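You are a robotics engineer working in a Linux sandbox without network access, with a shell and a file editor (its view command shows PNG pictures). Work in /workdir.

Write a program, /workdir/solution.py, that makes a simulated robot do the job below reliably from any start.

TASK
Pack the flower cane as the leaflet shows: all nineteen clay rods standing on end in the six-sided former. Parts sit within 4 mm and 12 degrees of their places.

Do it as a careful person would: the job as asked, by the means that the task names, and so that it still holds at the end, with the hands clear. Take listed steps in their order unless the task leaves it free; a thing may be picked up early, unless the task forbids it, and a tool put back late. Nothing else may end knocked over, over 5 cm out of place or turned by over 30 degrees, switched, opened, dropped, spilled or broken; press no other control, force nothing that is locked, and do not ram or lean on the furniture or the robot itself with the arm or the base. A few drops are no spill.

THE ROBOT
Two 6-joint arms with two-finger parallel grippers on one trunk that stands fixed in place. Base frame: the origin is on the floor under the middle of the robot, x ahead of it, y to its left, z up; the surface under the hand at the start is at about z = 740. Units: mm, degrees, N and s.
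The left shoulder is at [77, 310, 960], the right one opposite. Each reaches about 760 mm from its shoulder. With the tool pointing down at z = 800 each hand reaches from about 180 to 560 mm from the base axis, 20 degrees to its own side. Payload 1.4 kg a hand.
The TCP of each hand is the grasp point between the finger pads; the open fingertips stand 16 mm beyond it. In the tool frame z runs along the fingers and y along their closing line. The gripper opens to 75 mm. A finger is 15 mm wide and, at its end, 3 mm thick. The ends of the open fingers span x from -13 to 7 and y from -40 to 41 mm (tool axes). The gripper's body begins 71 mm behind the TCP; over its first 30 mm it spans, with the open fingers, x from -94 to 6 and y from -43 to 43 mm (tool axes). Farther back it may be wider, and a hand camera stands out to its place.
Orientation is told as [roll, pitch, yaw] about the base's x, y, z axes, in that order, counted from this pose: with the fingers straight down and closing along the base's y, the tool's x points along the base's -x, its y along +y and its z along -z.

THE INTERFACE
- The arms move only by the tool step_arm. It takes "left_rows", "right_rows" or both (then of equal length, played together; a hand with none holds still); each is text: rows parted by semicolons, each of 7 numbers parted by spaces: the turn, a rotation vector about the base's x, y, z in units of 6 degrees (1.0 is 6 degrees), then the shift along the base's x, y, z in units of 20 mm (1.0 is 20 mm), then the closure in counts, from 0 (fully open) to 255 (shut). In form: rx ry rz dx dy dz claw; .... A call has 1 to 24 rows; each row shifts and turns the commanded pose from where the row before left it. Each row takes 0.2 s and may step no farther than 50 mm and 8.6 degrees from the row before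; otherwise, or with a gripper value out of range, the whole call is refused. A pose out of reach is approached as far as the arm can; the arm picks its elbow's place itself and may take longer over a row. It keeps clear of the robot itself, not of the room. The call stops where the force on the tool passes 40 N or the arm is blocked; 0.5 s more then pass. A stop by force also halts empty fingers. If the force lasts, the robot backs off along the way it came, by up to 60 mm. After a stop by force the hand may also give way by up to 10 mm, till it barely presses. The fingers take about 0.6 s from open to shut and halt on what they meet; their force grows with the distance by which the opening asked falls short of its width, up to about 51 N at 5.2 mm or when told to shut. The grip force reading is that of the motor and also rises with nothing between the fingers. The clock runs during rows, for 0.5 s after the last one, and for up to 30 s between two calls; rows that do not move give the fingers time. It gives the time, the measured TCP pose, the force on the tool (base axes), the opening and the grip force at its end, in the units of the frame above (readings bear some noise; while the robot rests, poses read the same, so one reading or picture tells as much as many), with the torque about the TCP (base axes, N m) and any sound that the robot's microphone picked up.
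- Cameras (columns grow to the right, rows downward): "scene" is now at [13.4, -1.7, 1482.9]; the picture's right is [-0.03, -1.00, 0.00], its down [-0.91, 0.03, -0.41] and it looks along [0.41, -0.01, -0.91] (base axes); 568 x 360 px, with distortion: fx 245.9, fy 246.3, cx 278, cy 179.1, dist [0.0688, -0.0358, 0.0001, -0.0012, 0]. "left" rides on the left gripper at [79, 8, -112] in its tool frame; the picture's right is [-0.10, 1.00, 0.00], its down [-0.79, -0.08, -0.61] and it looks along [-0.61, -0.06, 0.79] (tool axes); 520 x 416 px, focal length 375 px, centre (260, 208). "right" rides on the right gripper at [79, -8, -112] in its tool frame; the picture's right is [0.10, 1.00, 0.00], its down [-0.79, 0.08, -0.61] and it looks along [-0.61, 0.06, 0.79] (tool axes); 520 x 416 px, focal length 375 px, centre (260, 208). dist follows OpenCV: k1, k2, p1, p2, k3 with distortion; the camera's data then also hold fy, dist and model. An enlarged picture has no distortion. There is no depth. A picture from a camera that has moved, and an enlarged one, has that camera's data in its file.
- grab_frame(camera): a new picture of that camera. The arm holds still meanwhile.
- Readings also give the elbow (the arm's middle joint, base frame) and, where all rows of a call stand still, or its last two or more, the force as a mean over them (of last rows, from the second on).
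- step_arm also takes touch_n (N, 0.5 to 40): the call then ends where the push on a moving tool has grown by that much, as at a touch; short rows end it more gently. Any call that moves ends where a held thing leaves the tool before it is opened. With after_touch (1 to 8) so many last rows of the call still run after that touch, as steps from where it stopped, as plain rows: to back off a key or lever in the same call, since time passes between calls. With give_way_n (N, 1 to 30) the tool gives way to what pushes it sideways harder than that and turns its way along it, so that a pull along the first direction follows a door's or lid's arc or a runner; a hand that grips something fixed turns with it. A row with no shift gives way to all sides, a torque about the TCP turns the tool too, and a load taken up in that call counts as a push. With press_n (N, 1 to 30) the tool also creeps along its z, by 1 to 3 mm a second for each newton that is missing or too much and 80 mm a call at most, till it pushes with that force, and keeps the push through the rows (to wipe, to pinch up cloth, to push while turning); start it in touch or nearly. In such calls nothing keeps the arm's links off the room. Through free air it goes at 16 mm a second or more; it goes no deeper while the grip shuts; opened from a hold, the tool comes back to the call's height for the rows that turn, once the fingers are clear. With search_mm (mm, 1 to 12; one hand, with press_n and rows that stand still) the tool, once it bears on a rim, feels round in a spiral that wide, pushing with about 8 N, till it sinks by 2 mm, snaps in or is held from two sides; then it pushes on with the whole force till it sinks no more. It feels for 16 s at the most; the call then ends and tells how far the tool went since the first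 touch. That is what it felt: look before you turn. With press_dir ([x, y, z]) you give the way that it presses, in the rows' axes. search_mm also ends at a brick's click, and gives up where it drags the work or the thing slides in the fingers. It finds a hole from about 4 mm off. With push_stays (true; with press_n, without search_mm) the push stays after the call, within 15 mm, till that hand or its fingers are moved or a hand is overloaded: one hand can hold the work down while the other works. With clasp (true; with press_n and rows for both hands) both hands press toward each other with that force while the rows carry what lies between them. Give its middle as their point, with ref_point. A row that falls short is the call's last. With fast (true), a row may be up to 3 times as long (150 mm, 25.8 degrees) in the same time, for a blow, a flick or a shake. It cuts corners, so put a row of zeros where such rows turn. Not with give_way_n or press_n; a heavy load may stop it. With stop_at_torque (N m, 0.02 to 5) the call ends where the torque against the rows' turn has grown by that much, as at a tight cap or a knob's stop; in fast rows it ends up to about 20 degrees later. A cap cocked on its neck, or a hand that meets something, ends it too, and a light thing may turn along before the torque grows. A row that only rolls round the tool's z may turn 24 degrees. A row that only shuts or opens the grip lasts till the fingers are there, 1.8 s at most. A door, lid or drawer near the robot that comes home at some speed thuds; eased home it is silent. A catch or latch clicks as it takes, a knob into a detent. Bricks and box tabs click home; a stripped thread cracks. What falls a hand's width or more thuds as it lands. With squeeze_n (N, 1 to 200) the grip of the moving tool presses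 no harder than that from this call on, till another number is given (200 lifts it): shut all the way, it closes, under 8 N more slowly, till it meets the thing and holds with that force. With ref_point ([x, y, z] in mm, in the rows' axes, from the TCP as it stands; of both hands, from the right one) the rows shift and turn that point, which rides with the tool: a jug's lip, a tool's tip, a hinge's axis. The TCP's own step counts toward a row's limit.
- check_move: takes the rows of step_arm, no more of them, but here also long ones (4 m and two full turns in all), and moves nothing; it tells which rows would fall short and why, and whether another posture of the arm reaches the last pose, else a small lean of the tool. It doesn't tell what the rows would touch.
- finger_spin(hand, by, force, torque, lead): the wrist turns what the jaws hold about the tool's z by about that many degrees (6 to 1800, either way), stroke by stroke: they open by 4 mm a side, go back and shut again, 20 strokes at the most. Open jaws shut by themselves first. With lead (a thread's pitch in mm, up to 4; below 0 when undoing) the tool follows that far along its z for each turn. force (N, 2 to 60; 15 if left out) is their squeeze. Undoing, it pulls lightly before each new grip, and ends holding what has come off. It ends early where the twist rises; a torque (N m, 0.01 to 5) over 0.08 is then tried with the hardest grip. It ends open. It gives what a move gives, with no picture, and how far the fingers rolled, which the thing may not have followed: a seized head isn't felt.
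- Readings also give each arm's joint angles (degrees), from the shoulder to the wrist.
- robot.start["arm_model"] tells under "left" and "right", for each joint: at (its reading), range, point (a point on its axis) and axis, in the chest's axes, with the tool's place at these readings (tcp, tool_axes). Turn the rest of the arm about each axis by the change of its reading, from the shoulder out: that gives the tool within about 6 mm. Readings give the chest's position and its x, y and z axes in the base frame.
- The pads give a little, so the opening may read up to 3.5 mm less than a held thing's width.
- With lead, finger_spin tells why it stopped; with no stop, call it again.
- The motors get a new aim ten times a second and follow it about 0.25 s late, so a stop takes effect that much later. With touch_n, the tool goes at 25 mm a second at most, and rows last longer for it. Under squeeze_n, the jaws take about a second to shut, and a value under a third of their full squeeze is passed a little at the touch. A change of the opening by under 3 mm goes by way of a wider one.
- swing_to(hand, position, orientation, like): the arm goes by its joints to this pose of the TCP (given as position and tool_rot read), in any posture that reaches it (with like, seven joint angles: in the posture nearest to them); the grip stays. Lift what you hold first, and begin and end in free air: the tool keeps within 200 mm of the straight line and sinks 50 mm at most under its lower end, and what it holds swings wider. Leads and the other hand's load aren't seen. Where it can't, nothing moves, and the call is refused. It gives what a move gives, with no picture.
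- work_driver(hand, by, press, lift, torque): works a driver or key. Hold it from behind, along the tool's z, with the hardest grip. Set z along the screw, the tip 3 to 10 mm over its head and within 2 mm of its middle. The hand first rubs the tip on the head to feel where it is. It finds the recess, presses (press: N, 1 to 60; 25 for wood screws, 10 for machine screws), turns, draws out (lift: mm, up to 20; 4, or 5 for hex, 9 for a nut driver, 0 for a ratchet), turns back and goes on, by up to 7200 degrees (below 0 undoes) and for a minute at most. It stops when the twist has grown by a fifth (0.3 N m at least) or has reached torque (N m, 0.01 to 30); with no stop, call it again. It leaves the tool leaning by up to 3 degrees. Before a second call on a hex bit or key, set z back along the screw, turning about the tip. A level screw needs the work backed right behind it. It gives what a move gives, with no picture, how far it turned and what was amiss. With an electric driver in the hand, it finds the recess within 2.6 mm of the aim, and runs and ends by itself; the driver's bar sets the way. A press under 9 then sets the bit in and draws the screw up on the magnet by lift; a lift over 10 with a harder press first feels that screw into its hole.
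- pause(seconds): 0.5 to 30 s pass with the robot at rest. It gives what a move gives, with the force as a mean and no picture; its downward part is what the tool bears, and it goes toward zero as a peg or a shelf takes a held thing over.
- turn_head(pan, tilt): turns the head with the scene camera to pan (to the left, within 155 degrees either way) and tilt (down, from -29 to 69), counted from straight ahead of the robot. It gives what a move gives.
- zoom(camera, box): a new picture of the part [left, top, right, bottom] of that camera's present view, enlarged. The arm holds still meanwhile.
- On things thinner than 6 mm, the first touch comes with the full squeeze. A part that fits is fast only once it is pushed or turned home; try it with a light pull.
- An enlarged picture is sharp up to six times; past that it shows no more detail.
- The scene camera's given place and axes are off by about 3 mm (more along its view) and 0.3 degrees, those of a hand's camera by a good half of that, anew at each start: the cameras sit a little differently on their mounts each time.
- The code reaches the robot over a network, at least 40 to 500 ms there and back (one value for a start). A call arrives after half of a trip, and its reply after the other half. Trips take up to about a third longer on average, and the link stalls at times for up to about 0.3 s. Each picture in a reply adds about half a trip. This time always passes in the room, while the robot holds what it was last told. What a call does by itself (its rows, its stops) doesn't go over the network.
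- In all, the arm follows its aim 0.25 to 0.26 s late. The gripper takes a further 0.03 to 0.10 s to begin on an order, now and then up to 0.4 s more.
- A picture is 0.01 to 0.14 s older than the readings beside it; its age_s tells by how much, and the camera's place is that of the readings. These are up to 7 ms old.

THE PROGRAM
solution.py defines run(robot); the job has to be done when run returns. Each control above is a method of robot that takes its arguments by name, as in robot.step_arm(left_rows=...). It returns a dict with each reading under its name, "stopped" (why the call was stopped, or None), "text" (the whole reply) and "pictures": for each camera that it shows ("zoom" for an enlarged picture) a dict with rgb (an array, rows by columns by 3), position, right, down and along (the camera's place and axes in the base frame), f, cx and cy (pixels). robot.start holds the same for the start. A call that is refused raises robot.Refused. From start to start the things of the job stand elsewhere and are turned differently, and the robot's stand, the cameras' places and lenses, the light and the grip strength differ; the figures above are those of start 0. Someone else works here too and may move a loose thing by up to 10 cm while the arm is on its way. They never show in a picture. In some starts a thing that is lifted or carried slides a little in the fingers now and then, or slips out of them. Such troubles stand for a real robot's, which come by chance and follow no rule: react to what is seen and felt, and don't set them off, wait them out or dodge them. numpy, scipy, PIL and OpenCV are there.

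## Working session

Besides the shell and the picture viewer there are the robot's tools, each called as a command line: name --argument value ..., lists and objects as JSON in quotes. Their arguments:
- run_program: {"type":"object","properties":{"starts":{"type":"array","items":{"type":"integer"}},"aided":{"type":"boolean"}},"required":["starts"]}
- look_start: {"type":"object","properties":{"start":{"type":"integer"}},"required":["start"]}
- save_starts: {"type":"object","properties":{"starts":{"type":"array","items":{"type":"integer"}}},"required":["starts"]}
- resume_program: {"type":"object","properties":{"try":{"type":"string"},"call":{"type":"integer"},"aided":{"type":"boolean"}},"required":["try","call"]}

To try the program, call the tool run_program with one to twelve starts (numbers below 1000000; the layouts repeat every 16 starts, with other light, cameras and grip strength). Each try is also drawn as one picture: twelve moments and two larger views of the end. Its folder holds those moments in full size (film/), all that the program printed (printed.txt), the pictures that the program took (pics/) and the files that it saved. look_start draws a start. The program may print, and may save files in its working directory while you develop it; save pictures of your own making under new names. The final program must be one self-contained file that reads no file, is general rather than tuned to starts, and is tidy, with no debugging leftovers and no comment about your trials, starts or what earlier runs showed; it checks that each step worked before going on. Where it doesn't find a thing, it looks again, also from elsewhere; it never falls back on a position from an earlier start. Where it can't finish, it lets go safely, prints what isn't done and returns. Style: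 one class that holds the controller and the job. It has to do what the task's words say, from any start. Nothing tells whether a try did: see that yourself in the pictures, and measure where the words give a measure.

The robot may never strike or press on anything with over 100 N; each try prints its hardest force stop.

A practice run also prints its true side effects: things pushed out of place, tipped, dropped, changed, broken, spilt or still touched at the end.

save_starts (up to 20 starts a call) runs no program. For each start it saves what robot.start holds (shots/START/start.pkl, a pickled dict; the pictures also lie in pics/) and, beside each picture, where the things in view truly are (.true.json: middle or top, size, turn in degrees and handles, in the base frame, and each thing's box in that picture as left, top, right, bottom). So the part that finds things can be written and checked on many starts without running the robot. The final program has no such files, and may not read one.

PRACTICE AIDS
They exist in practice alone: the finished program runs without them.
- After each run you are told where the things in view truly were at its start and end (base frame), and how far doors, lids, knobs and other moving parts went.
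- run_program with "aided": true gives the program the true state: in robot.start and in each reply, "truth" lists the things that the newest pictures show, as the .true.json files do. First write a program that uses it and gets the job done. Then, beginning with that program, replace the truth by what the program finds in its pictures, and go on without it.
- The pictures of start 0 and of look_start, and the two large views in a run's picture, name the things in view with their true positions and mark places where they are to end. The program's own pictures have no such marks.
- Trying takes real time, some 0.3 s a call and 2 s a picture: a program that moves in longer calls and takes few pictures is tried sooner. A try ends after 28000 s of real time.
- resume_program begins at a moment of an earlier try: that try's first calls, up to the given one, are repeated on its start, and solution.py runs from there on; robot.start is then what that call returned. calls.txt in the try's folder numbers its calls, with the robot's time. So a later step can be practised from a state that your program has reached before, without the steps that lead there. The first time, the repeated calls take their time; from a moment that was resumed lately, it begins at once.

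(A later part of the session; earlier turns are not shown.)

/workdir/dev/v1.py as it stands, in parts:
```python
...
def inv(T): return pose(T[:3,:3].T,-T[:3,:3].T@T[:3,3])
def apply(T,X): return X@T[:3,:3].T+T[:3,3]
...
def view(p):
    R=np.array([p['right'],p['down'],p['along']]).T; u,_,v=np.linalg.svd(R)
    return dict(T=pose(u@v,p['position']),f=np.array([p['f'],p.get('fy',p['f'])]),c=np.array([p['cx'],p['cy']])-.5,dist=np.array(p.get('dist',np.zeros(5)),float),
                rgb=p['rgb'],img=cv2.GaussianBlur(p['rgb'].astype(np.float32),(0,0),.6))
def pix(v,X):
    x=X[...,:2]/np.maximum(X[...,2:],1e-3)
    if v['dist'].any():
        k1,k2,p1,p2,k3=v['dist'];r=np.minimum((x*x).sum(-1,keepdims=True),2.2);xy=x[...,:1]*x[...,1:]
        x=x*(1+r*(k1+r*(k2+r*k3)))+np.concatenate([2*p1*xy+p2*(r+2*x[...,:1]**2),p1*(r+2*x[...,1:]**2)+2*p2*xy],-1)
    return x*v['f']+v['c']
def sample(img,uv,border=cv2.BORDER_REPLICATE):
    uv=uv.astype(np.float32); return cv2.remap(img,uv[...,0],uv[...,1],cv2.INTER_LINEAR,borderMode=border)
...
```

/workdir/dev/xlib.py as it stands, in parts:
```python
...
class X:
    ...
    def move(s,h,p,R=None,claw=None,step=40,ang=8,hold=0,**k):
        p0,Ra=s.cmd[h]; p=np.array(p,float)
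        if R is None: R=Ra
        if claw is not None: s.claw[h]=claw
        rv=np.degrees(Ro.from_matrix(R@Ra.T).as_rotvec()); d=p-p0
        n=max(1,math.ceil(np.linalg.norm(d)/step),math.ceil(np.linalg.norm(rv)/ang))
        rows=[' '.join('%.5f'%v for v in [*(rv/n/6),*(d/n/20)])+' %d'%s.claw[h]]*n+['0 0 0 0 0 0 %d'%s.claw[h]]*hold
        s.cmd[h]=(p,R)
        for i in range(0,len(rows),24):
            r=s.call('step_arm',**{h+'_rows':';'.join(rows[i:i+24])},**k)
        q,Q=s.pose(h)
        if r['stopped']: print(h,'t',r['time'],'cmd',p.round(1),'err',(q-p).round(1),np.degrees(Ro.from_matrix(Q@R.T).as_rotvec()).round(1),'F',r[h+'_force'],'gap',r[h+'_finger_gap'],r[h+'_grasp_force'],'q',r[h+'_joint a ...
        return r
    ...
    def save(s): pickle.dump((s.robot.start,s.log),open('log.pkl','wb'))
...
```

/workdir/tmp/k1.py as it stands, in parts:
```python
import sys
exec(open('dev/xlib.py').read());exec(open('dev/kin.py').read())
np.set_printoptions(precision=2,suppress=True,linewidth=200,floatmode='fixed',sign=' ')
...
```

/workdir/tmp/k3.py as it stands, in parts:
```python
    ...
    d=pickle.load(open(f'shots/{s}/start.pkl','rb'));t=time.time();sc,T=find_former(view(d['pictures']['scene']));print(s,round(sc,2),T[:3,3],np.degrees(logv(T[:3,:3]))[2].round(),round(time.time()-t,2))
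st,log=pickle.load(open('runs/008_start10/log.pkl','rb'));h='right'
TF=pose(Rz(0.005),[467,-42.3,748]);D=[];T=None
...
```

View /workdir/tmp/a.png

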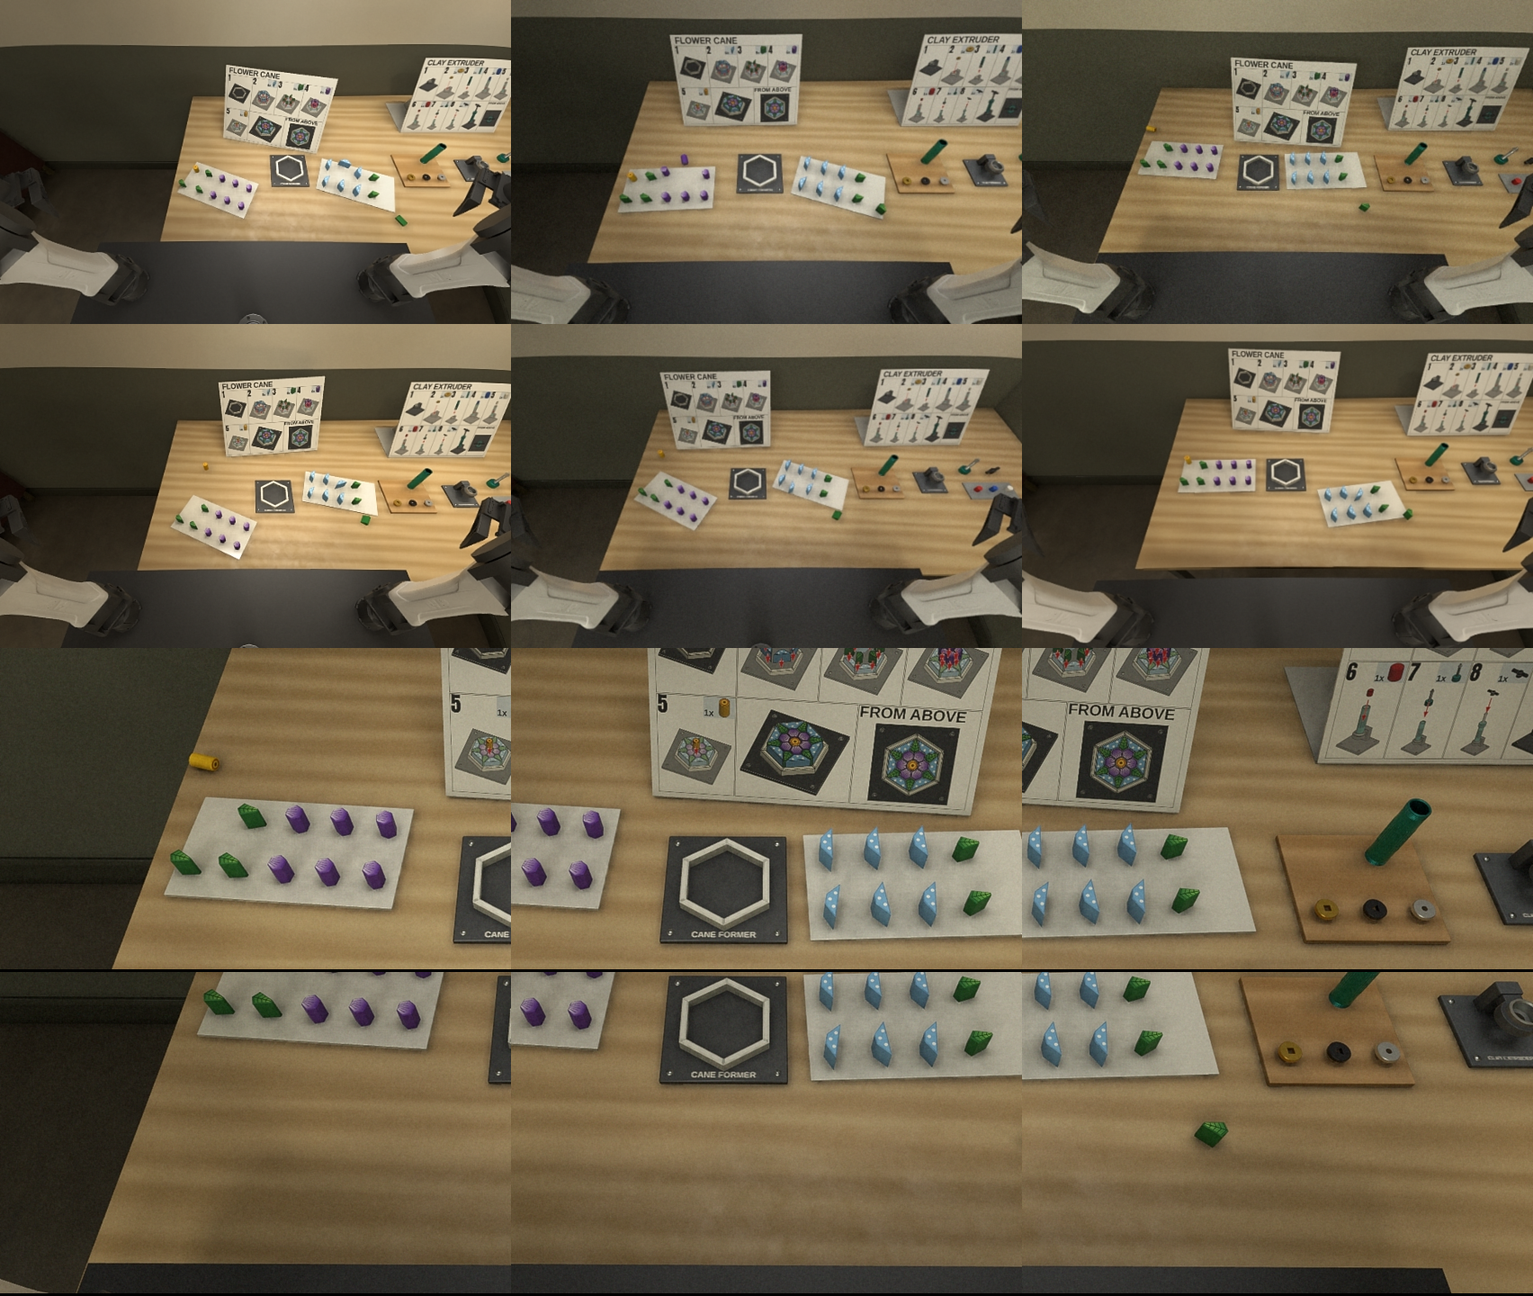

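run_program --starts '[160,161,162,164,166,169,170,171,173,175]' --aided true

```text
start 160: the program ran to its end; ended at 49 s after 37 calls; force stops 0; side effects: none; picture: runs/011_start160/film.png
truly, at the start (base frame, mm): petal rod middle [451.0, 44.0, 763.0], turned -76.0 degrees; petal rod middle [429.0, 97.0, 763.0], turned -79.0 degrees; petal rod middle [407.0, 149.0, 763.0], turned -78.0 degrees; petal rod middle [520.0, 73.0, 763.0], turned -58.0 degrees; petal rod middle [498.0, 126.0, 763.0], turned -75.0 degrees; petal rod middle [476.0, 178.0, 763.0], turned -70.0 degrees; leaf rod middle [384.0, 204.0, 763.0], turned -79.0 degrees; leaf rod middle [453.0, 233.0, 763.0], turned -70.0 degrees; leaf rod middle [361.0, 258.0, 763.0], turned -79.0 degrees; leaf rod middle [524.0, -411.0, 763.0], turned -72.0 degrees; leaf rod middle [598.0, -401.0, 763.0], turned -84.0 degrees; leaf rod middle [365.0, -475.0, 757.0], turned 169.0 degrees; filler rod middle [500.0, -239.0, 763.0], turned -94.0 degrees; filler rod middle [508.0, -296.0, 763.0], turned -77.0 degrees; filler rod middle [516.0, -352.0, 763.0], turned -90.0 degrees; filler rod middle [580.0, -228.0, 763.0], turned -86.0 degrees
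truly, at the end (base frame, mm): petal rod middle [451.0, 44.0, 763.0], turned -76.0 degrees; petal rod middle [429.0, 97.0, 763.0], turned -79.0 degrees; petal rod middle [407.0, 149.0, 763.0], turned -78.0 degrees; petal rod middle [520.0, 73.0, 763.0], turned -58.0 degrees; petal rod middle [498.0, 126.0, 763.0], turned -75.0 degrees; petal rod middle [476.0, 178.0, 763.0], turned -70.0 degrees; leaf rod middle [384.0, 204.0, 763.0], turned -79.0 degrees; leaf rod middle [453.0, 233.0, 763.0], turned -70.0 degrees; leaf rod middle [361.0, 258.0, 763.0], turned -79.0 degrees; leaf rod middle [524.0, -411.0, 763.0], turned -72.0 degrees; leaf rod middle [598.0, -401.0, 763.0], turned -84.0 degrees; leaf rod middle [365.0, -475.0, 757.0], turned 169.0 degrees; filler rod middle [500.0, -239.0, 763.0], turned -94.0 degrees; filler rod middle [508.0, -296.0, 763.0], turned -77.0 degrees; filler rod middle [516.0, -352.0, 763.0], turned -90.0 degrees; filler rod middle [580.0, -228.0, 763.0], turned -86.0 degrees
wall 1798057922.1000679
['filler rod', 'leaf rod', 'petal rod'] 16
wall 1798057969.5687408

start 161: the program ran to its end; ended at 45 s after 37 calls; force stops 0; side effects: none; picture: runs/011_start161/film.png
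truly, at the start (base frame, mm): petal rod middle [480.0, 104.0, 763.0], turned -91.0 degrees; petal rod middle [472.0, 161.0, 763.0], turned -94.0 degrees; petal rod middle [465.0, 217.0, 763.0], turned -93.0 degrees; petal rod middle [587.0, 123.0, 763.0], turned -170.0 degrees; petal rod middle [547.0, 171.0, 763.0], turned -90.0 degrees; petal rod middle [539.0, 227.0, 763.0], turned -86.0 degrees; leaf rod middle [457.0, 276.0, 763.0], turned -94.0 degrees; leaf rod middle [531.0, 285.0, 763.0], turned -85.0 degrees; leaf rod middle [449.0, 334.0, 763.0], turned -94.0 degrees; leaf rod middle [399.0, -361.0, 763.0], turned -73.0 degrees; leaf rod middle [473.0, -352.0, 763.0], turned -85.0 degrees; leaf rod middle [382.0, -468.0, 746.0], turned -172.0 degrees; filler rod middle [361.0, -193.0, 763.0], turned -19.0 degrees; filler rod middle [385.0, -246.0, 763.0], turned -78.0 degrees; filler rod middle [413.0, -305.0, 763.0], turned -86.0 degrees; filler rod middle [485.0, -181.0, 763.0], turned -122.0 degrees
truly, at the end (base frame, mm): petal rod middle [480.0, 104.0, 763.0], turned -91.0 degrees; petal rod middle [472.0, 161.0, 763.0], turned -94.0 degrees; petal rod middle [465.0, 217.0, 763.0], turned -93.0 degrees; petal rod middle [587.0, 123.0, 763.0], turned -170.0 degrees; petal rod middle [547.0, 171.0, 763.0], turned -90.0 degrees; petal rod middle [539.0, 227.0, 763.0], turned -86.0 degrees; leaf rod middle [457.0, 276.0, 763.0], turned -94.0 degrees; leaf rod middle [531.0, 285.0, 763.0], turned -85.0 degrees; leaf rod middle [449.0, 334.0, 763.0], turned -94.0 degrees; leaf rod middle [399.0, -361.0, 763.0], turned -73.0 degrees; leaf rod middle [473.0, -352.0, 763.0], turned -85.0 degrees; leaf rod middle [382.0, -468.0, 746.0], turned -172.0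 degrees; filler rod middle [361.0, -193.0, 763.0], turned -19.0 degrees; filler rod middle [385.0, -246.0, 763.0], turned -78.0 degrees; filler rod middle [413.0, -305.0, 763.0], turned -86.0 degrees; filler rod middle [485.0, -181.0, 763.0], turned -122.0 degrees
wall 1798057945.8775876
['filler rod', 'leaf rod', 'petal rod'] 16
wall 1798057990.3500886

start 162: the program ran to its end; ended at 48 s after 37 calls; force stops 0; side effects: none; picture: runs/011_start162/film.png
truly, at the start (base frame, mm): petal rod middle [361.0, 76.0, 763.0], turned -124.0 degrees; petal rod middle [386.0, 127.0, 763.0], turned -127.0 degrees; petal rod middle [410.0, 179.0, 763.0], turned -126.0 degrees; petal rod middle [429.0, 44.0, 763.0], turned -106.0 degrees; petal rod middle [453.0, 95.0, 763.0], turned -123.0 degrees; petal rod middle [478.0, 147.0, 763.0], turned -118.0 degrees; leaf rod middle [435.0, 232.0, 763.0], turned -126.0 degrees; leaf rod middle [503.0, 200.0, 763.0], turned -118.0 degrees; leaf rod middle [460.0, 285.0, 763.0], turned -127.0 degrees; leaf rod middle [334.0, -375.0, 763.0], turned -53.0 degrees; leaf rod middle [400.0, -341.0, 763.0], turned -64.0 degrees; leaf rod middle [361.0, -428.0, 763.0], turned -76.0 degrees; filler rod middle [242.0, -229.0, 763.0], turned -27.0 degrees; filler rod middle [280.0, -272.0, 763.0], turned -57.0 degrees; filler rod middle [307.0, -323.0, 763.0], turned -70.0 degrees; filler rod middle [325.0, -185.0, 763.0], turned -66.0 degrees
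truly, at the end (base frame, mm): petal rod middle [361.0, 76.0, 763.0], turned -124.0 degrees; petal rod middle [386.0, 127.0, 763.0], turned -127.0 degrees; petal rod middle [410.0, 179.0, 763.0], turned -126.0 degrees; petal rod middle [429.0, 44.0, 763.0], turned -106.0 degrees; petal rod middle [453.0, 95.0, 763.0], turned -123.0 degrees; petal rod middle [478.0, 147.0, 763.0], turned -118.0 degrees; leaf rod middle [435.0, 232.0, 763.0], turned -126.0 degrees; leaf rod middle [503.0, 200.0, 763.0], turned -118.0 degrees; leaf rod middle [460.0, 285.0, 763.0], turned -127.0 degrees; leaf rod middle [334.0, -375.0, 763.0], turned -53.0 degrees; leaf rod middle [400.0, -341.0, 763.0], turned -64.0 degrees; leaf rod middle [361.0, -428.0, 763.0], turned -76.0 degrees; filler rod middle [242.0, -229.0, 763.0], turned -27.0 degrees; filler rod middle [280.0, -272.0, 763.0], turned -57.0 degrees; filler rod middle [307.0, -323.0, 763.0], turned -70.0 degrees; filler rod middle [325.0, -185.0, 763.0], turned -66.0 degrees
wall 1798057964.1656587
['filler rod', 'leaf rod', 'petal rod'] 16
wall 1798058014.005068

start 164: the program ran to its end; ended at 45 s after 37 calls; force stops 0; side effects: none; picture: runs/011_start164/film.png
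truly, at the start (base frame, mm): petal rod middle [419.0, 140.0, 763.0], turned -71.0 degrees; petal rod middle [393.0, 191.0, 763.0], turned -74.0 degrees; petal rod middle [367.0, 241.0, 763.0], turned -73.0 degrees; petal rod middle [486.0, 175.0, 763.0], turned -53.0 degrees; petal rod middle [459.0, 225.0, 763.0], turned -70.0 degrees; petal rod middle [433.0, 276.0, 763.0], turned -66.0 degrees; leaf rod middle [339.0, 294.0, 763.0], turned -74.0 degrees; leaf rod middle [406.0, 328.0, 763.0], turned -65.0 degrees; leaf rod middle [312.0, 346.0, 763.0], turned -74.0 degrees; leaf rod middle [370.0, -311.0, 763.0], turned -81.0 degrees; leaf rod middle [445.0, -313.0, 763.0], turned -93.0 degrees; leaf rod middle [354.0, -383.0, 763.0], turned 41.0 degrees; filler rod middle [374.0, -138.0, 763.0], turned -103.0 degrees; filler rod middle [344.0, -195.0, 763.0], turned 58.0 degrees; filler rod middle [371.0, -252.0, 763.0], turned -98.0 degrees; filler rod middle [454.0, -140.0, 763.0], turned -94.0 degrees
truly, at the end (base frame, mm): petal rod middle [419.0, 140.0, 763.0], turned -71.0 degrees; petal rod middle [393.0, 191.0, 763.0], turned -74.0 degrees; petal rod middle [367.0, 241.0, 763.0], turned -73.0 degrees; petal rod middle [486.0, 175.0, 763.0], turned -53.0 degrees; petal rod middle [459.0, 225.0, 763.0], turned -70.0 degrees; petal rod middle [433.0, 276.0, 763.0], turned -66.0 degrees; leaf rod middle [339.0, 294.0, 763.0], turned -74.0 degrees; leaf rod middle [406.0, 328.0, 763.0], turned -65.0 degrees; leaf rod middle [312.0, 346.0, 763.0], turned -74.0 degrees; leaf rod middle [370.0, -311.0, 763.0], turned -81.0 degrees; leaf rod middle [445.0, -313.0, 763.0], turned -93.0 degrees; leaf rod middle [354.0, -383.0, 763.0], turned 41.0 degrees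; filler rod middle [374.0, -138.0, 763.0], turned -103.0 degrees; filler rod middle [344.0, -195.0, 763.0], turned 58.0 degrees; filler rod middle [371.0, -252.0, 763.0], turned -98.0 degrees; filler rod middle [454.0, -140.0, 763.0], turned -94.0 degrees
wall 1798057942.6924012
['filler rod', 'leaf rod', 'petal rod'] 16
wall 1798057986.4675505

start 166: the program ran to its end; ended at 51 s after 37 calls; force stops 0; side effects: none; picture: runs/011_start166/film.png
truly, at the start (base frame, mm): petal rod middle [414.0, 17.0, 763.0], turned -84.0 degrees; petal rod middle [400.0, 72.0, 763.0], turned -87.0 degrees; petal rod middle [385.0, 127.0, 763.0], turned -86.0 degrees; petal rod middle [487.0, 36.0, 763.0], turned -66.0 degrees; petal rod middle [472.0, 91.0, 763.0], turned -83.0 degrees; petal rod middle [458.0, 146.0, 763.0], turned -78.0 degrees; leaf rod middle [370.0, 184.0, 763.0], turned -87.0 degrees; leaf rod middle [443.0, 203.0, 763.0], turned -78.0 degrees; leaf rod middle [356.0, 241.0, 763.0], turned -87.0 degrees; leaf rod middle [463.0, -481.0, 763.0], turned -71.0 degrees; leaf rod middle [537.0, -469.0, 763.0], turned -82.0 degrees; leaf rod middle [472.0, -539.0, 763.0], turned -94.0 degrees; filler rod middle [435.0, -310.0, 763.0], turned -92.0 degrees; filler rod middle [444.0, -366.0, 763.0], turned -75.0 degrees; filler rod middle [453.0, -423.0, 763.0], turned -88.0 degrees; filler rod middle [514.0, -297.0, 763.0], turned -84.0 degrees
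truly, at the end (base frame, mm): petal rod middle [414.0, 17.0, 763.0], turned -84.0 degrees; petal rod middle [400.0, 72.0, 763.0], turned -87.0 degrees; petal rod middle [385.0, 127.0, 763.0], turned -86.0 degrees; petal rod middle [487.0, 36.0, 763.0], turned -66.0 degrees; petal rod middle [472.0, 91.0, 763.0], turned -83.0 degrees; petal rod middle [458.0, 146.0, 763.0], turned -78.0 degrees; leaf rod middle [370.0, 184.0, 763.0], turned -87.0 degrees; leaf rod middle [443.0, 203.0, 763.0], turned -78.0 degrees; leaf rod middle [356.0, 241.0, 763.0], turned -87.0 degrees; leaf rod middle [463.0, -481.0, 763.0], turned -71.0 degrees; leaf rod middle [537.0, -469.0, 763.0], turned -82.0 degrees; leaf rod middle [472.0, -539.0, 763.0], turned -94.0 degrees; filler rod middle [435.0, -310.0, 763.0], turned -92.0 degrees; filler rod middle [444.0, -366.0, 763.0], turned -75.0 degrees; filler rod middle [453.0, -423.0, 763.0], turned -88.0 degrees; filler rod middle [514.0, -297.0, 763.0], turned -84.0 degrees
wall 1798057944.4126158
['filler rod', 'leaf rod', 'petal rod'] 16
wall 1798057993.9834569

start 169: the program ran to its end; ended at 43 s after 37 calls; force stops 0; side effects: none; picture: runs/011_start169/film.png
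truly, at the start (base frame, mm): petal rod middle [494.0, -27.0, 763.0], turned -102.0 degrees; petal rod middle [497.0, 30.0, 763.0], turned -105.0 degrees; petal rod middle [500.0, 87.0, 763.0], turned -104.0 degrees; petal rod middle [569.0, -32.0, 763.0], turned -84.0 degrees; petal rod middle [572.0, 25.0, 763.0], turned -101.0 degrees; petal rod middle [575.0, 82.0, 763.0], turned -96.0 degrees; leaf rod middle [504.0, 145.0, 763.0], turned -104.0 degrees; leaf rod middle [579.0, 141.0, 763.0], turned -96.0 degrees; leaf rod middle [507.0, 204.0, 763.0], turned -105.0 degrees; leaf rod middle [485.0, -471.0, 763.0], turned -74.0 degrees; leaf rod middle [559.0, -463.0, 763.0], turned -85.0 degrees; leaf rod middle [378.0, -456.0, 757.0], turned 125.0 degrees; filler rod middle [466.0, -299.0, 763.0], turned -95.0 degrees; filler rod middle [472.0, -356.0, 763.0], turned -78.0 degrees; filler rod middle [478.0, -412.0, 763.0], turned -91.0 degrees; filler rod middle [545.0, -290.0, 763.0], turned -87.0 degrees
truly, at the end (base frame, mm): petal rod middle [494.0, -27.0, 763.0], turned -102.0 degrees; petal rod middle [497.0, 30.0, 763.0], turned -105.0 degrees; petal rod middle [500.0, 87.0, 763.0], turned -104.0 degrees; petal rod middle [569.0, -32.0, 763.0], turned -84.0 degrees; petal rod middle [572.0, 25.0, 763.0], turned -101.0 degrees; petal rod middle [575.0, 82.0, 763.0], turned -96.0 degrees; leaf rod middle [504.0, 145.0, 763.0], turned -104.0 degrees; leaf rod middle [579.0, 141.0, 763.0], turned -96.0 degrees; leaf rod middle [507.0, 204.0, 763.0], turned -105.0 degrees; leaf rod middle [485.0, -471.0, 763.0], turned -74.0 degrees; leaf rod middle [559.0, -463.0, 763.0], turned -85.0 degrees; leaf rod middle [378.0, -456.0, 757.0], turned 125.0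 degrees; filler rod middle [466.0, -299.0, 763.0], turned -95.0 degrees; filler rod middle [472.0, -356.0, 763.0], turned -78.0 degrees; filler rod middle [478.0, -412.0, 763.0], turned -91.0 degrees; filler rod middle [545.0, -290.0, 763.0], turned -87.0 degrees
wall 1798057919.6133738
['filler rod', 'leaf rod', 'petal rod'] 16
wall 1798057961.7985888

start 170: the program ran to its end; ended at 39 s after 37 calls; force stops 0; side effects: none; picture: runs/011_start170/film.png
truly, at the start (base frame, mm): petal rod middle [433.0, 103.0, 763.0], turned -94.0 degrees; petal rod middle [429.0, 159.0, 763.0], turned -97.0 degrees; petal rod middle [424.0, 216.0, 763.0], turned -96.0 degrees; petal rod middle [508.0, 108.0, 763.0], turned -76.0 degrees; petal rod middle [504.0, 165.0, 763.0], turned -93.0 degrees; petal rod middle [499.0, 222.0, 763.0], turned -89.0 degrees; leaf rod middle [420.0, 275.0, 763.0], turned -97.0 degrees; leaf rod middle [495.0, 281.0, 763.0], turned -88.0 degrees; leaf rod middle [415.0, 334.0, 763.0], turned -97.0 degrees; leaf rod middle [502.0, -366.0, 763.0], turned -84.0 degrees; leaf rod middle [577.0, -372.0, 763.0], turned -95.0 degrees; leaf rod middle [498.0, -425.0, 763.0], turned -107.0 degrees; filler rod middle [514.0, -194.0, 763.0], turned -106.0 degrees; filler rod middle [510.0, -251.0, 763.0], turned -89.0 degrees; filler rod middle [522.0, -306.0, 763.0], turned 71.0 degrees; filler rod middle [594.0, -199.0, 763.0], turned -97.0 degrees
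truly, at the end (base frame, mm): petal rod middle [433.0, 103.0, 763.0], turned -94.0 degrees; petal rod middle [429.0, 159.0, 763.0], turned -97.0 degrees; petal rod middle [424.0, 216.0, 763.0], turned -96.0 degrees; petal rod middle [508.0, 108.0, 763.0], turned -76.0 degrees; petal rod middle [504.0, 165.0, 763.0], turned -93.0 degrees; petal rod middle [499.0, 222.0, 763.0], turned -89.0 degrees; leaf rod middle [420.0, 275.0, 763.0], turned -97.0 degrees; leaf rod middle [495.0, 281.0, 763.0], turned -88.0 degrees; leaf rod middle [415.0, 334.0, 763.0], turned -97.0 degrees; leaf rod middle [502.0, -366.0, 763.0], turned -84.0 degrees; leaf rod middle [577.0, -372.0, 763.0], turned -95.0 degrees; leaf rod middle [498.0, -425.0, 763.0], turned -107.0 degrees; filler rod middle [514.0, -194.0, 763.0], turned -106.0 degrees; filler rod middle [510.0, -251.0, 763.0], turned -89.0 degrees; filler rod middle [522.0, -306.0, 763.0], turned 71.0 degrees; filler rod middle [594.0, -199.0, 763.0], turned -97.0 degrees
wall 1798057942.1941652
['filler rod', 'leaf rod', 'petal rod'] 16
wall 1798057979.9172058

start 171: the program ran to its end; ended at 41 s after 37 calls; force stops 0; side effects: none; picture: runs/011_start171/film.png
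truly, at the start (base frame, mm): petal rod middle [328.0, 1.0, 763.0], turned -102.0 degrees; petal rod middle [331.0, 58.0, 763.0], turned -105.0 degrees; petal rod middle [335.0, 115.0, 763.0], turned -104.0 degrees; petal rod middle [403.0, -4.0, 763.0], turned -84.0 degrees; petal rod middle [406.0, 53.0, 763.0], turned -101.0 degrees; petal rod middle [410.0, 110.0, 763.0], turned -97.0 degrees; leaf rod middle [339.0, 173.0, 763.0], turned -105.0 degrees; leaf rod middle [414.0, 169.0, 763.0], turned -96.0 degrees; leaf rod middle [343.0, 232.0, 763.0], turned -105.0 degrees; leaf rod middle [424.0, -453.0, 763.0], turned -83.0 degrees; leaf rod middle [499.0, -457.0, 763.0], turned -94.0 degrees; leaf rod middle [314.0, -456.0, 757.0], turned -67.0 degrees; filler rod middle [433.0, -280.0, 763.0], turned -105.0 degrees; filler rod middle [430.0, -337.0, 763.0], turned -88.0 degrees; filler rod middle [427.0, -394.0, 763.0], turned -100.0 degrees; filler rod middle [513.0, -284.0, 763.0], turned -96.0 degrees
truly, at the end (base frame, mm): petal rod middle [328.0, 1.0, 763.0], turned -102.0 degrees; petal rod middle [331.0, 58.0, 763.0], turned -105.0 degrees; petal rod middle [335.0, 115.0, 763.0], turned -104.0 degrees; petal rod middle [403.0, -4.0, 763.0], turned -84.0 degrees; petal rod middle [406.0, 53.0, 763.0], turned -101.0 degrees; petal rod middle [410.0, 110.0, 763.0], turned -97.0 degrees; leaf rod middle [339.0, 173.0, 763.0], turned -105.0 degrees; leaf rod middle [414.0, 169.0, 763.0], turned -96.0 degrees; leaf rod middle [343.0, 232.0, 763.0], turned -105.0 degrees; leaf rod middle [424.0, -453.0, 763.0], turned -83.0 degrees; leaf rod middle [499.0, -457.0, 763.0], turned -94.0 degrees; leaf rod middle [314.0, -456.0, 757.0], turned -67.0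 degrees; filler rod middle [433.0, -280.0, 763.0], turned -105.0 degrees; filler rod middle [430.0, -337.0, 763.0], turned -88.0 degrees; filler rod middle [427.0, -394.0, 763.0], turned -100.0 degrees; filler rod middle [513.0, -284.0, 763.0], turned -96.0 degrees
wall 1798057920.204861
['filler rod', 'leaf rod', 'petal rod'] 16
wall 1798057964.0506516

start 173: the program ran to its end; ended at 38 s after 37 calls; force stops 0; side effects: none; picture: runs/011_start173/film.png
truly, at the start (base frame, mm): petal rod middle [380.0, 70.0, 763.0], turned -112.0 degrees; petal rod middle [393.0, 126.0, 763.0], turned -115.0 degrees; petal rod middle [406.0, 181.0, 763.0], turned -114.0 degrees; petal rod middle [453.0, 53.0, 763.0], turned -94.0 degrees; petal rod middle [466.0, 109.0, 763.0], turned -111.0 degrees; petal rod middle [479.0, 164.0, 763.0], turned -106.0 degrees; leaf rod middle [420.0, 239.0, 763.0], turned -114.0 degrees; leaf rod middle [493.0, 221.0, 763.0], turned -106.0 degrees; leaf rod middle [433.0, 296.0, 763.0], turned -115.0 degrees; leaf rod middle [543.0, -411.0, 763.0], turned -70.0 degrees; leaf rod middle [617.0, -398.0, 763.0], turned -82.0 degrees; leaf rod middle [405.0, -385.0, 757.0], turned -97.0 degrees; filler rod middle [513.0, -240.0, 763.0], turned -92.0 degrees; filler rod middle [523.0, -296.0, 763.0], turned -75.0 degrees; filler rod middle [533.0, -353.0, 763.0], turned -87.0 degrees; filler rod middle [592.0, -226.0, 763.0], turned -83.0 degrees
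truly, at the end (base frame, mm): petal rod middle [380.0, 70.0, 763.0], turned -112.0 degrees; petal rod middle [393.0, 126.0, 763.0], turned -115.0 degrees; petal rod middle [406.0, 181.0, 763.0], turned -114.0 degrees; petal rod middle [453.0, 53.0, 763.0], turned -94.0 degrees; petal rod middle [466.0, 109.0, 763.0], turned -111.0 degrees; petal rod middle [479.0, 164.0, 763.0], turned -106.0 degrees; leaf rod middle [420.0, 239.0, 763.0], turned -114.0 degrees; leaf rod middle [493.0, 221.0, 763.0], turned -106.0 degrees; leaf rod middle [433.0, 296.0, 763.0], turned -115.0 degrees; leaf rod middle [543.0, -411.0, 763.0], turned -70.0 degrees; leaf rod middle [617.0, -398.0, 763.0], turned -82.0 degrees; leaf rod middle [405.0, -385.0, 757.0], turned -97.0 degrees; filler rod middle [513.0, -240.0, 763.0], turned -92.0 degrees; filler rod middle [523.0, -296.0, 763.0], turned -75.0 degrees; filler rod middle [533.0, -353.0, 763.0], turned -87.0 degrees; filler rod middle [592.0, -226.0, 763.0], turned -83.0 degrees
wall 1798057964.9817164
['filler rod', 'leaf rod', 'petal rod'] 16
wall 1798058009.064082

start 175: the program ran to its end; ended at 39 s after 37 calls; force stops 0; side effects: none; picture: runs/011_start175/film.png
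truly, at the start (base frame, mm): petal rod middle [452.0, 110.0, 763.0], turned -75.0 degrees; petal rod middle [430.0, 163.0, 763.0], turned -78.0 degrees; petal rod middle [407.0, 215.0, 763.0], turned -77.0 degrees; petal rod middle [521.0, 140.0, 763.0], turned -57.0 degrees; petal rod middle [499.0, 192.0, 763.0], turned -74.0 degrees; petal rod middle [476.0, 245.0, 763.0], turned -70.0 degrees; leaf rod middle [384.0, 269.0, 763.0], turned -78.0 degrees; leaf rod middle [453.0, 299.0, 763.0], turned -69.0 degrees; leaf rod middle [360.0, 323.0, 763.0], turned -78.0 degrees; leaf rod middle [430.0, -354.0, 763.0], turned -80.0 degrees; leaf rod middle [505.0, -354.0, 763.0], turned -91.0 degrees; leaf rod middle [337.0, -471.0, 757.0], turned -81.0 degrees; filler rod middle [428.0, -181.0, 763.0], turned -101.0 degrees; filler rod middle [429.0, -238.0, 763.0], turned -84.0 degrees; filler rod middle [429.0, -295.0, 763.0], turned -97.0 degrees; filler rod middle [508.0, -181.0, 763.0], turned -93.0 degrees
truly, at the end (base frame, mm): petal rod middle [452.0, 110.0, 763.0], turned -75.0 degrees; petal rod middle [430.0, 163.0, 763.0], turned -78.0 degrees; petal rod middle [407.0, 215.0, 763.0], turned -77.0 degrees; petal rod middle [521.0, 140.0, 763.0], turned -57.0 degrees; petal rod middle [499.0, 192.0, 763.0], turned -74.0 degrees; petal rod middle [476.0, 245.0, 763.0], turned -70.0 degrees; leaf rod middle [384.0, 269.0, 763.0], turned -78.0 degrees; leaf rod middle [453.0, 299.0, 763.0], turned -69.0 degrees; leaf rod middle [360.0, 323.0, 763.0], turned -78.0 degrees; leaf rod middle [430.0, -354.0, 763.0], turned -80.0 degrees; leaf rod middle [505.0, -354.0, 763.0], turned -91.0 degrees; leaf rod middle [337.0, -471.0, 757.0], turned -81.0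 degrees; filler rod middle [428.0, -181.0, 763.0], turned -101.0 degrees; filler rod middle [429.0, -238.0, 763.0], turned -84.0 degrees; filler rod middle [429.0, -295.0, 763.0], turned -97.0 degrees; filler rod middle [508.0, -181.0, 763.0], turned -93.0 degrees
wall 1798057919.616587
['filler rod', 'leaf rod', 'petal rod'] 16
wall 1798057960.5902772
```

```bash
cd /workdir; cat > tmp/ortho.py <<'EOF'
import sys,pickle,glob,numpy as np,cv2,math
from scipy.spatial.transform import Rotation as Ro
exec(open('dev/xlib.py').read());exec(open('dev/kin.py').read());exec(open('dev/v1.py').read())
from PIL import Image
ims={}
for d in glob.glob('runs/01[01]_start*'):
    s=int(d.split('start')[1]); st,log=pickle.load(open(d+'/log.pkl','rb'))
    Z=[l[2]['pictures']['zoom'] for l in log if l[0]=='zoom' and l[1]['camera']=='scene']
    xs=np.arange(760,200,-1.5);ys=np.arange(700,-620,-1.5);G=np.stack(np.meshgrid(xs,ys,[755.],indexing='ij'),-1)[:,:,0]
    out=np.zeros(G.shape,np.uint8)
    for p in Z[::-1]:
        v=view(p);uv=pix(v,apply(inv(v['T']),G));ok=(uv>1).all(2)&(uv<[566,355]).all(2);out[ok]=sample(p['rgb'],uv)[ok]
    cv2.putText(out,'%d'%(s%16),(5,25),0,.8,(255,255,255),2);ims[s%16]=out
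K=sorted(ims)
for n,ks in (('a',K[:8]),('b',K[8:])):
    Image.fromarray(np.vstack([np.hstack([ims[ks[i]],ims[ks[i+1]]]) for i in range(0,8,2)])).save('tmp/%s.png'%n)
EOF
python3 tmp/ortho.py
```

```text
(no output)
```

View /workdir/tmp/a.png

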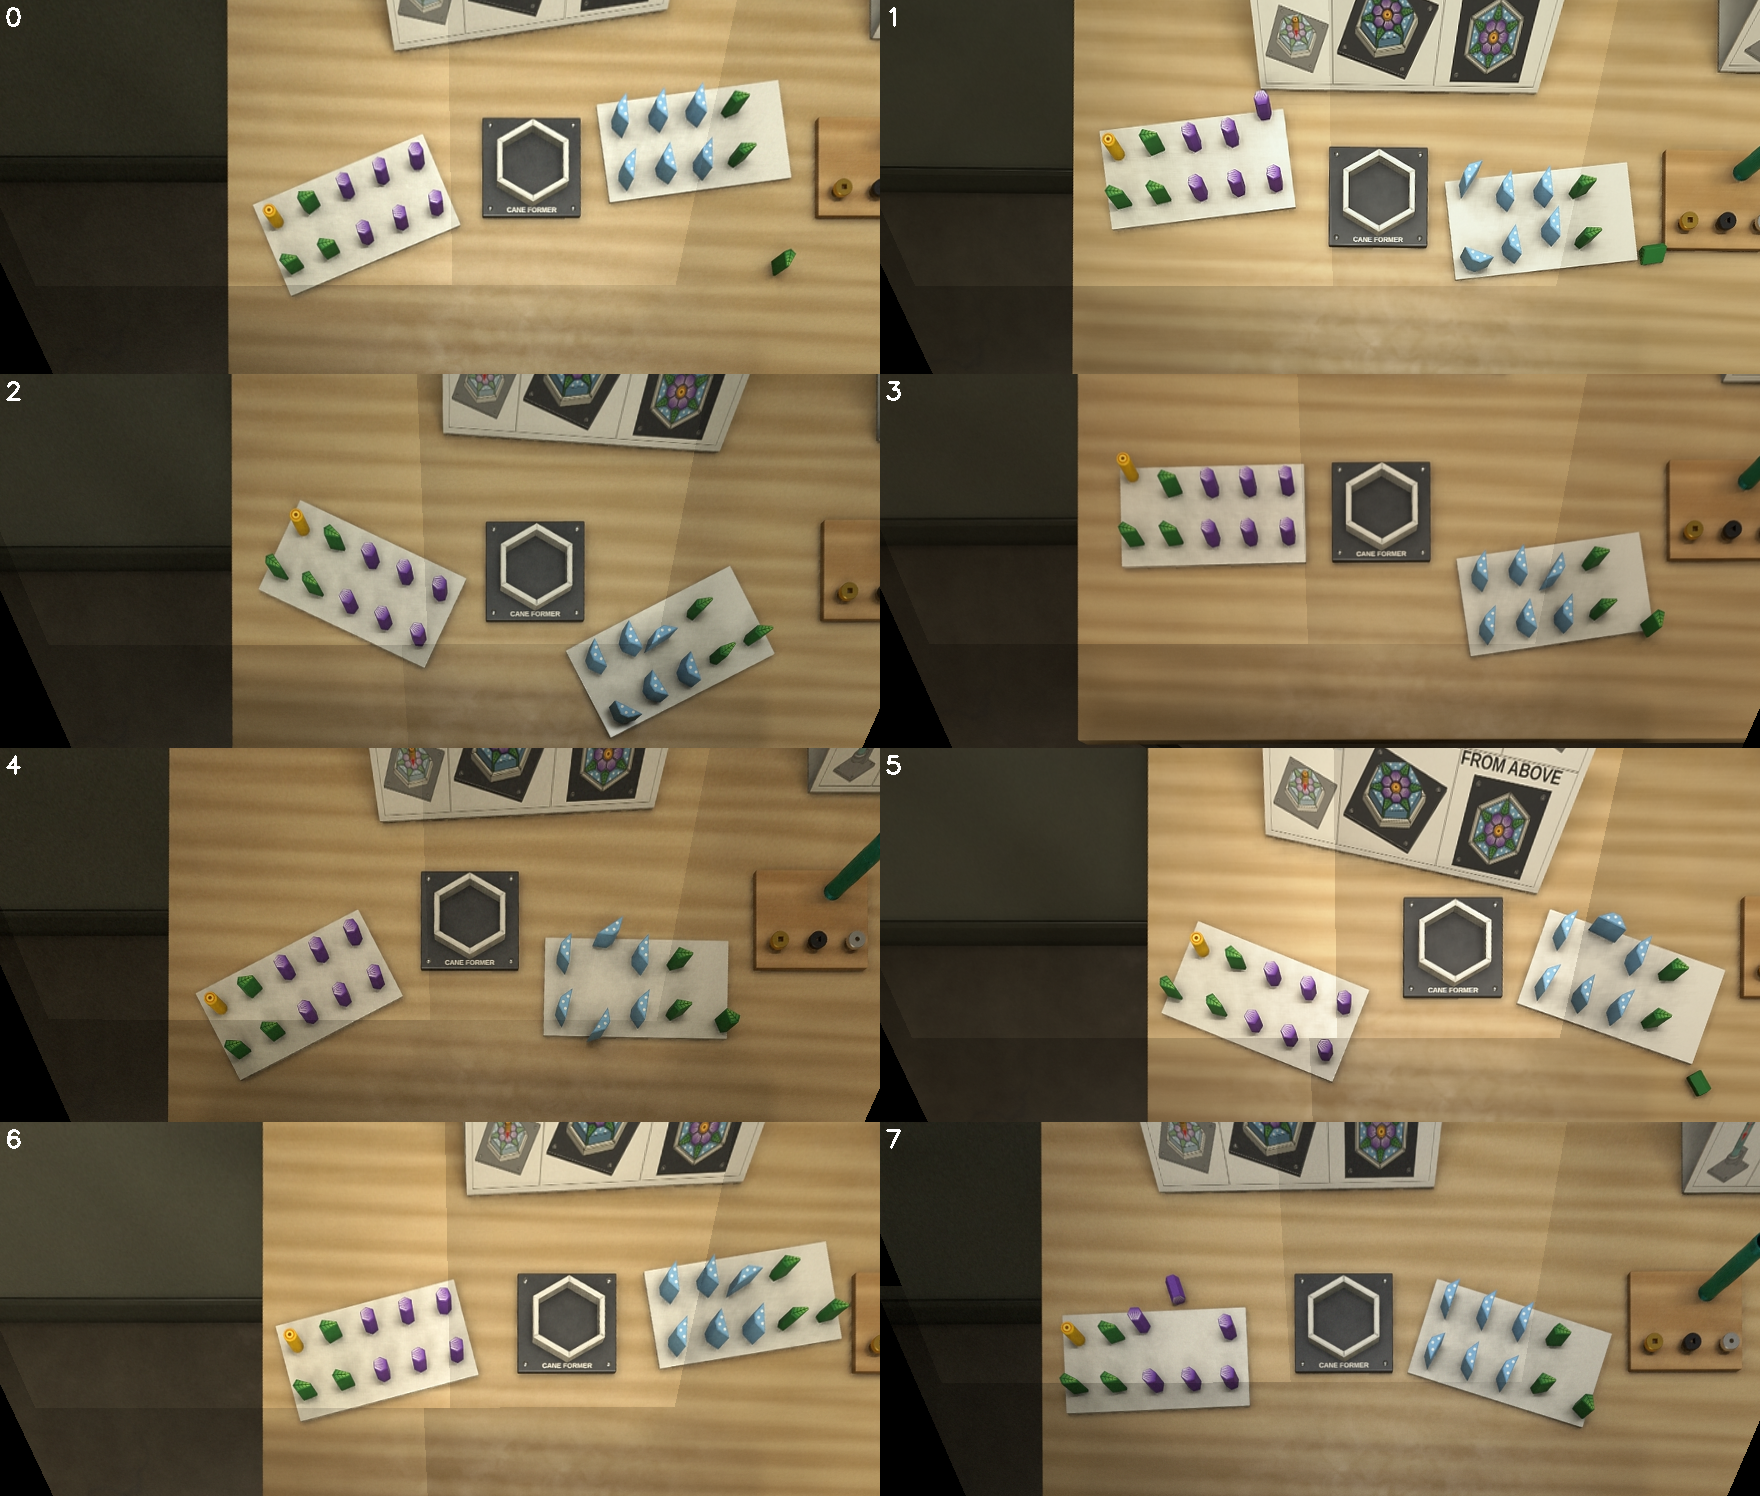

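View /workdir/tmp/b.png

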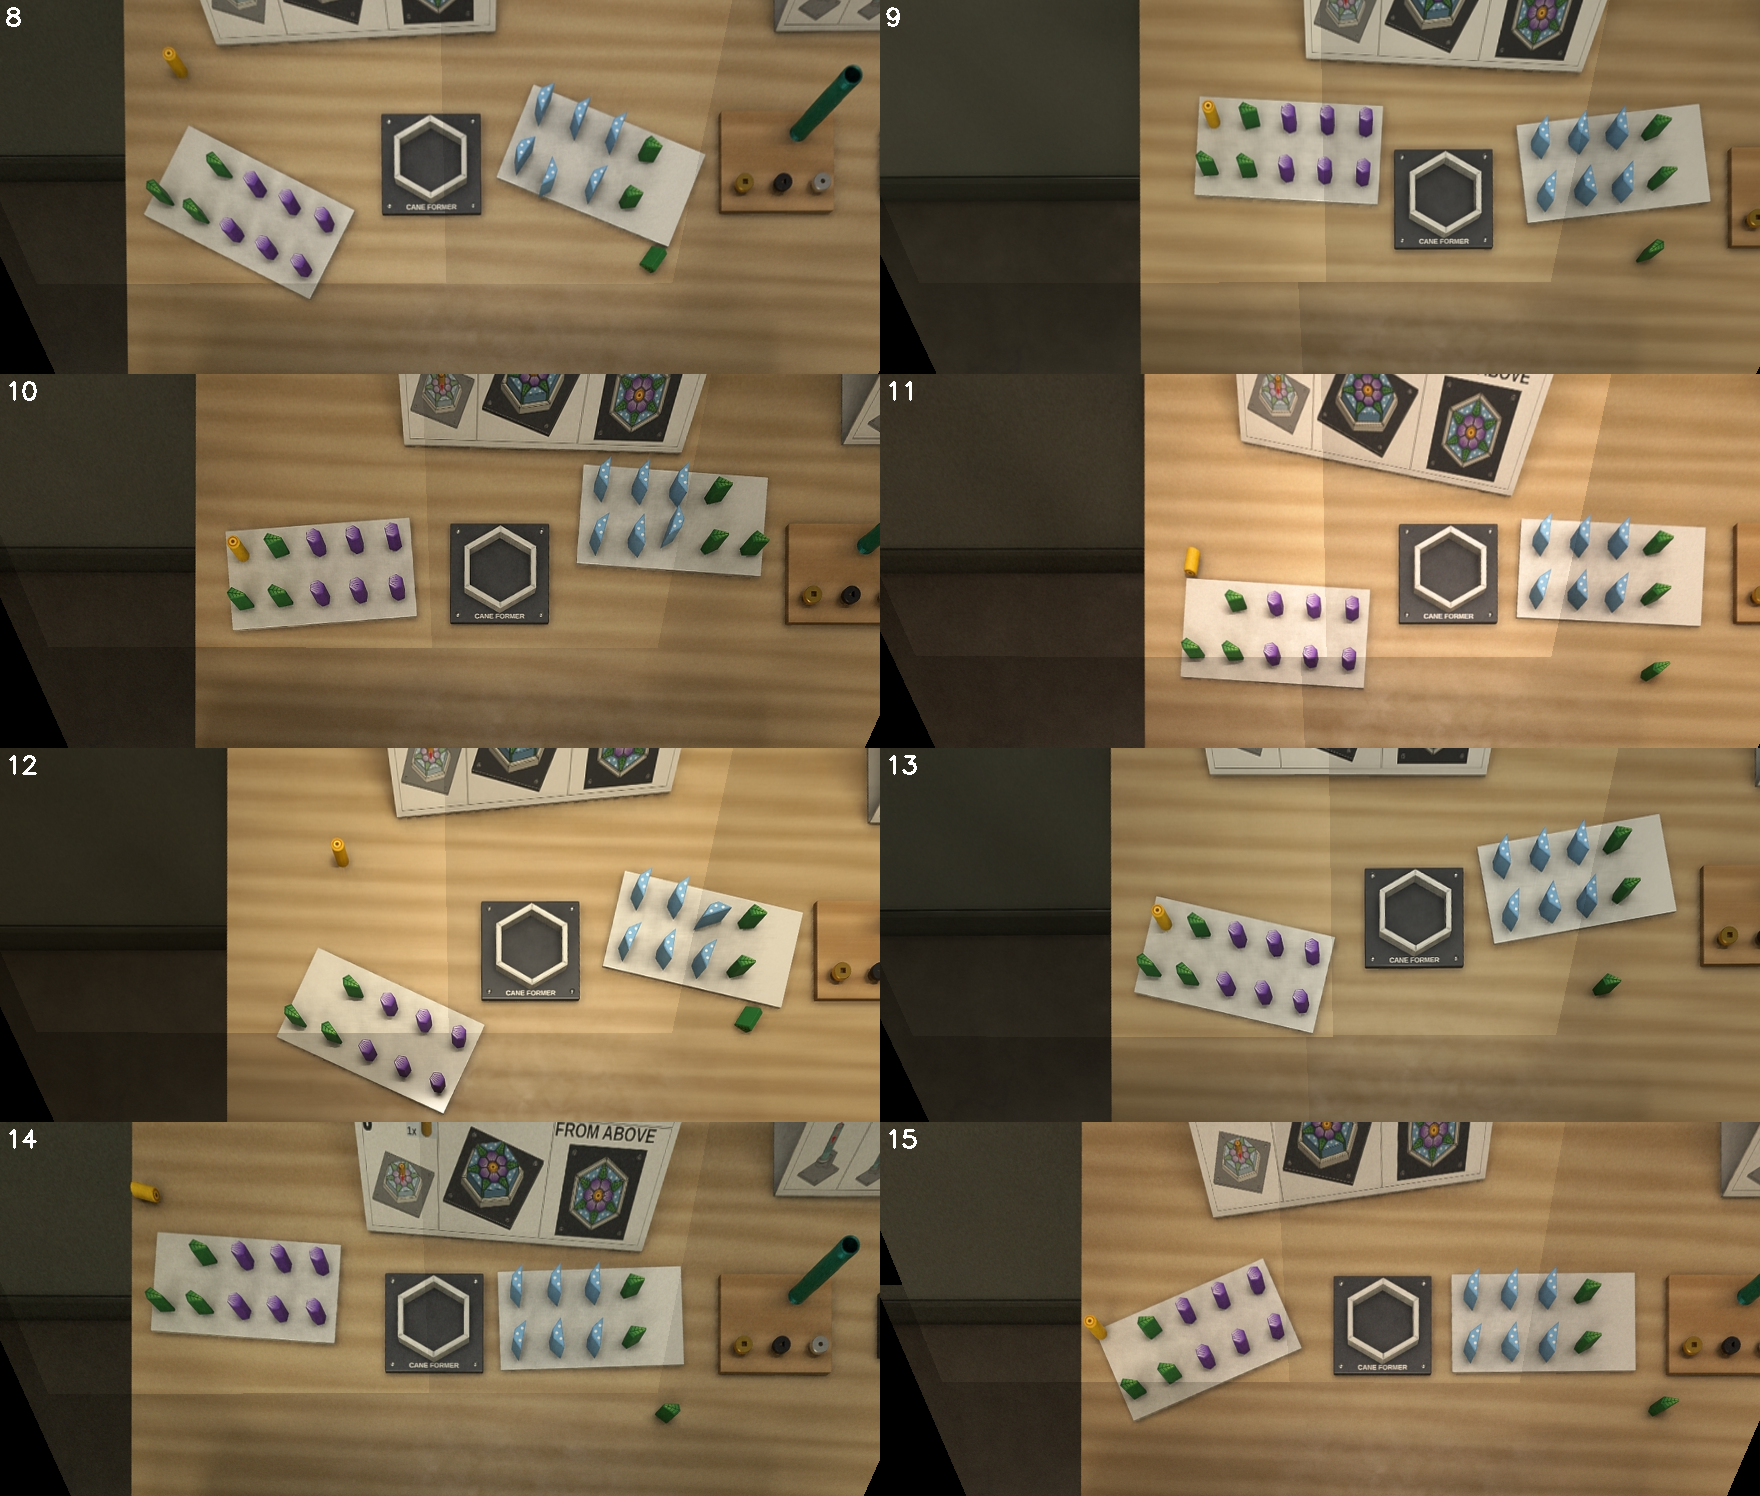

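```bash
cd /workdir; cat > tmp/m2.py <<'EOF'
import sys,pickle,glob,numpy as np,cv2
from PIL import Image
ims=[]
for s in (160,164,171,175):
    st,log=pickle.load(open('runs/011_start%d/log.pkl'%s,'rb'))
    Z=[l[2]['pictures']['zoom']['rgb'] for l in log if l[0]=='zoom' and l[1]['camera']!='scene']
    G=[l[2]['pictures'][l[1]['camera']]['rgb'] for l in log if l[0]=='grab_frame' and l[1]['camera']!='scene']
    ims.append(np.hstack(Z+[G[2] if s%2 else G[-1]]))
Image.fromarray(np.vstack(ims)).resize((1664,1331),Image.LANCZOS).save('tmp/a.png')
EOF
python3 tmp/m2.py
```

```text
(no output)
```

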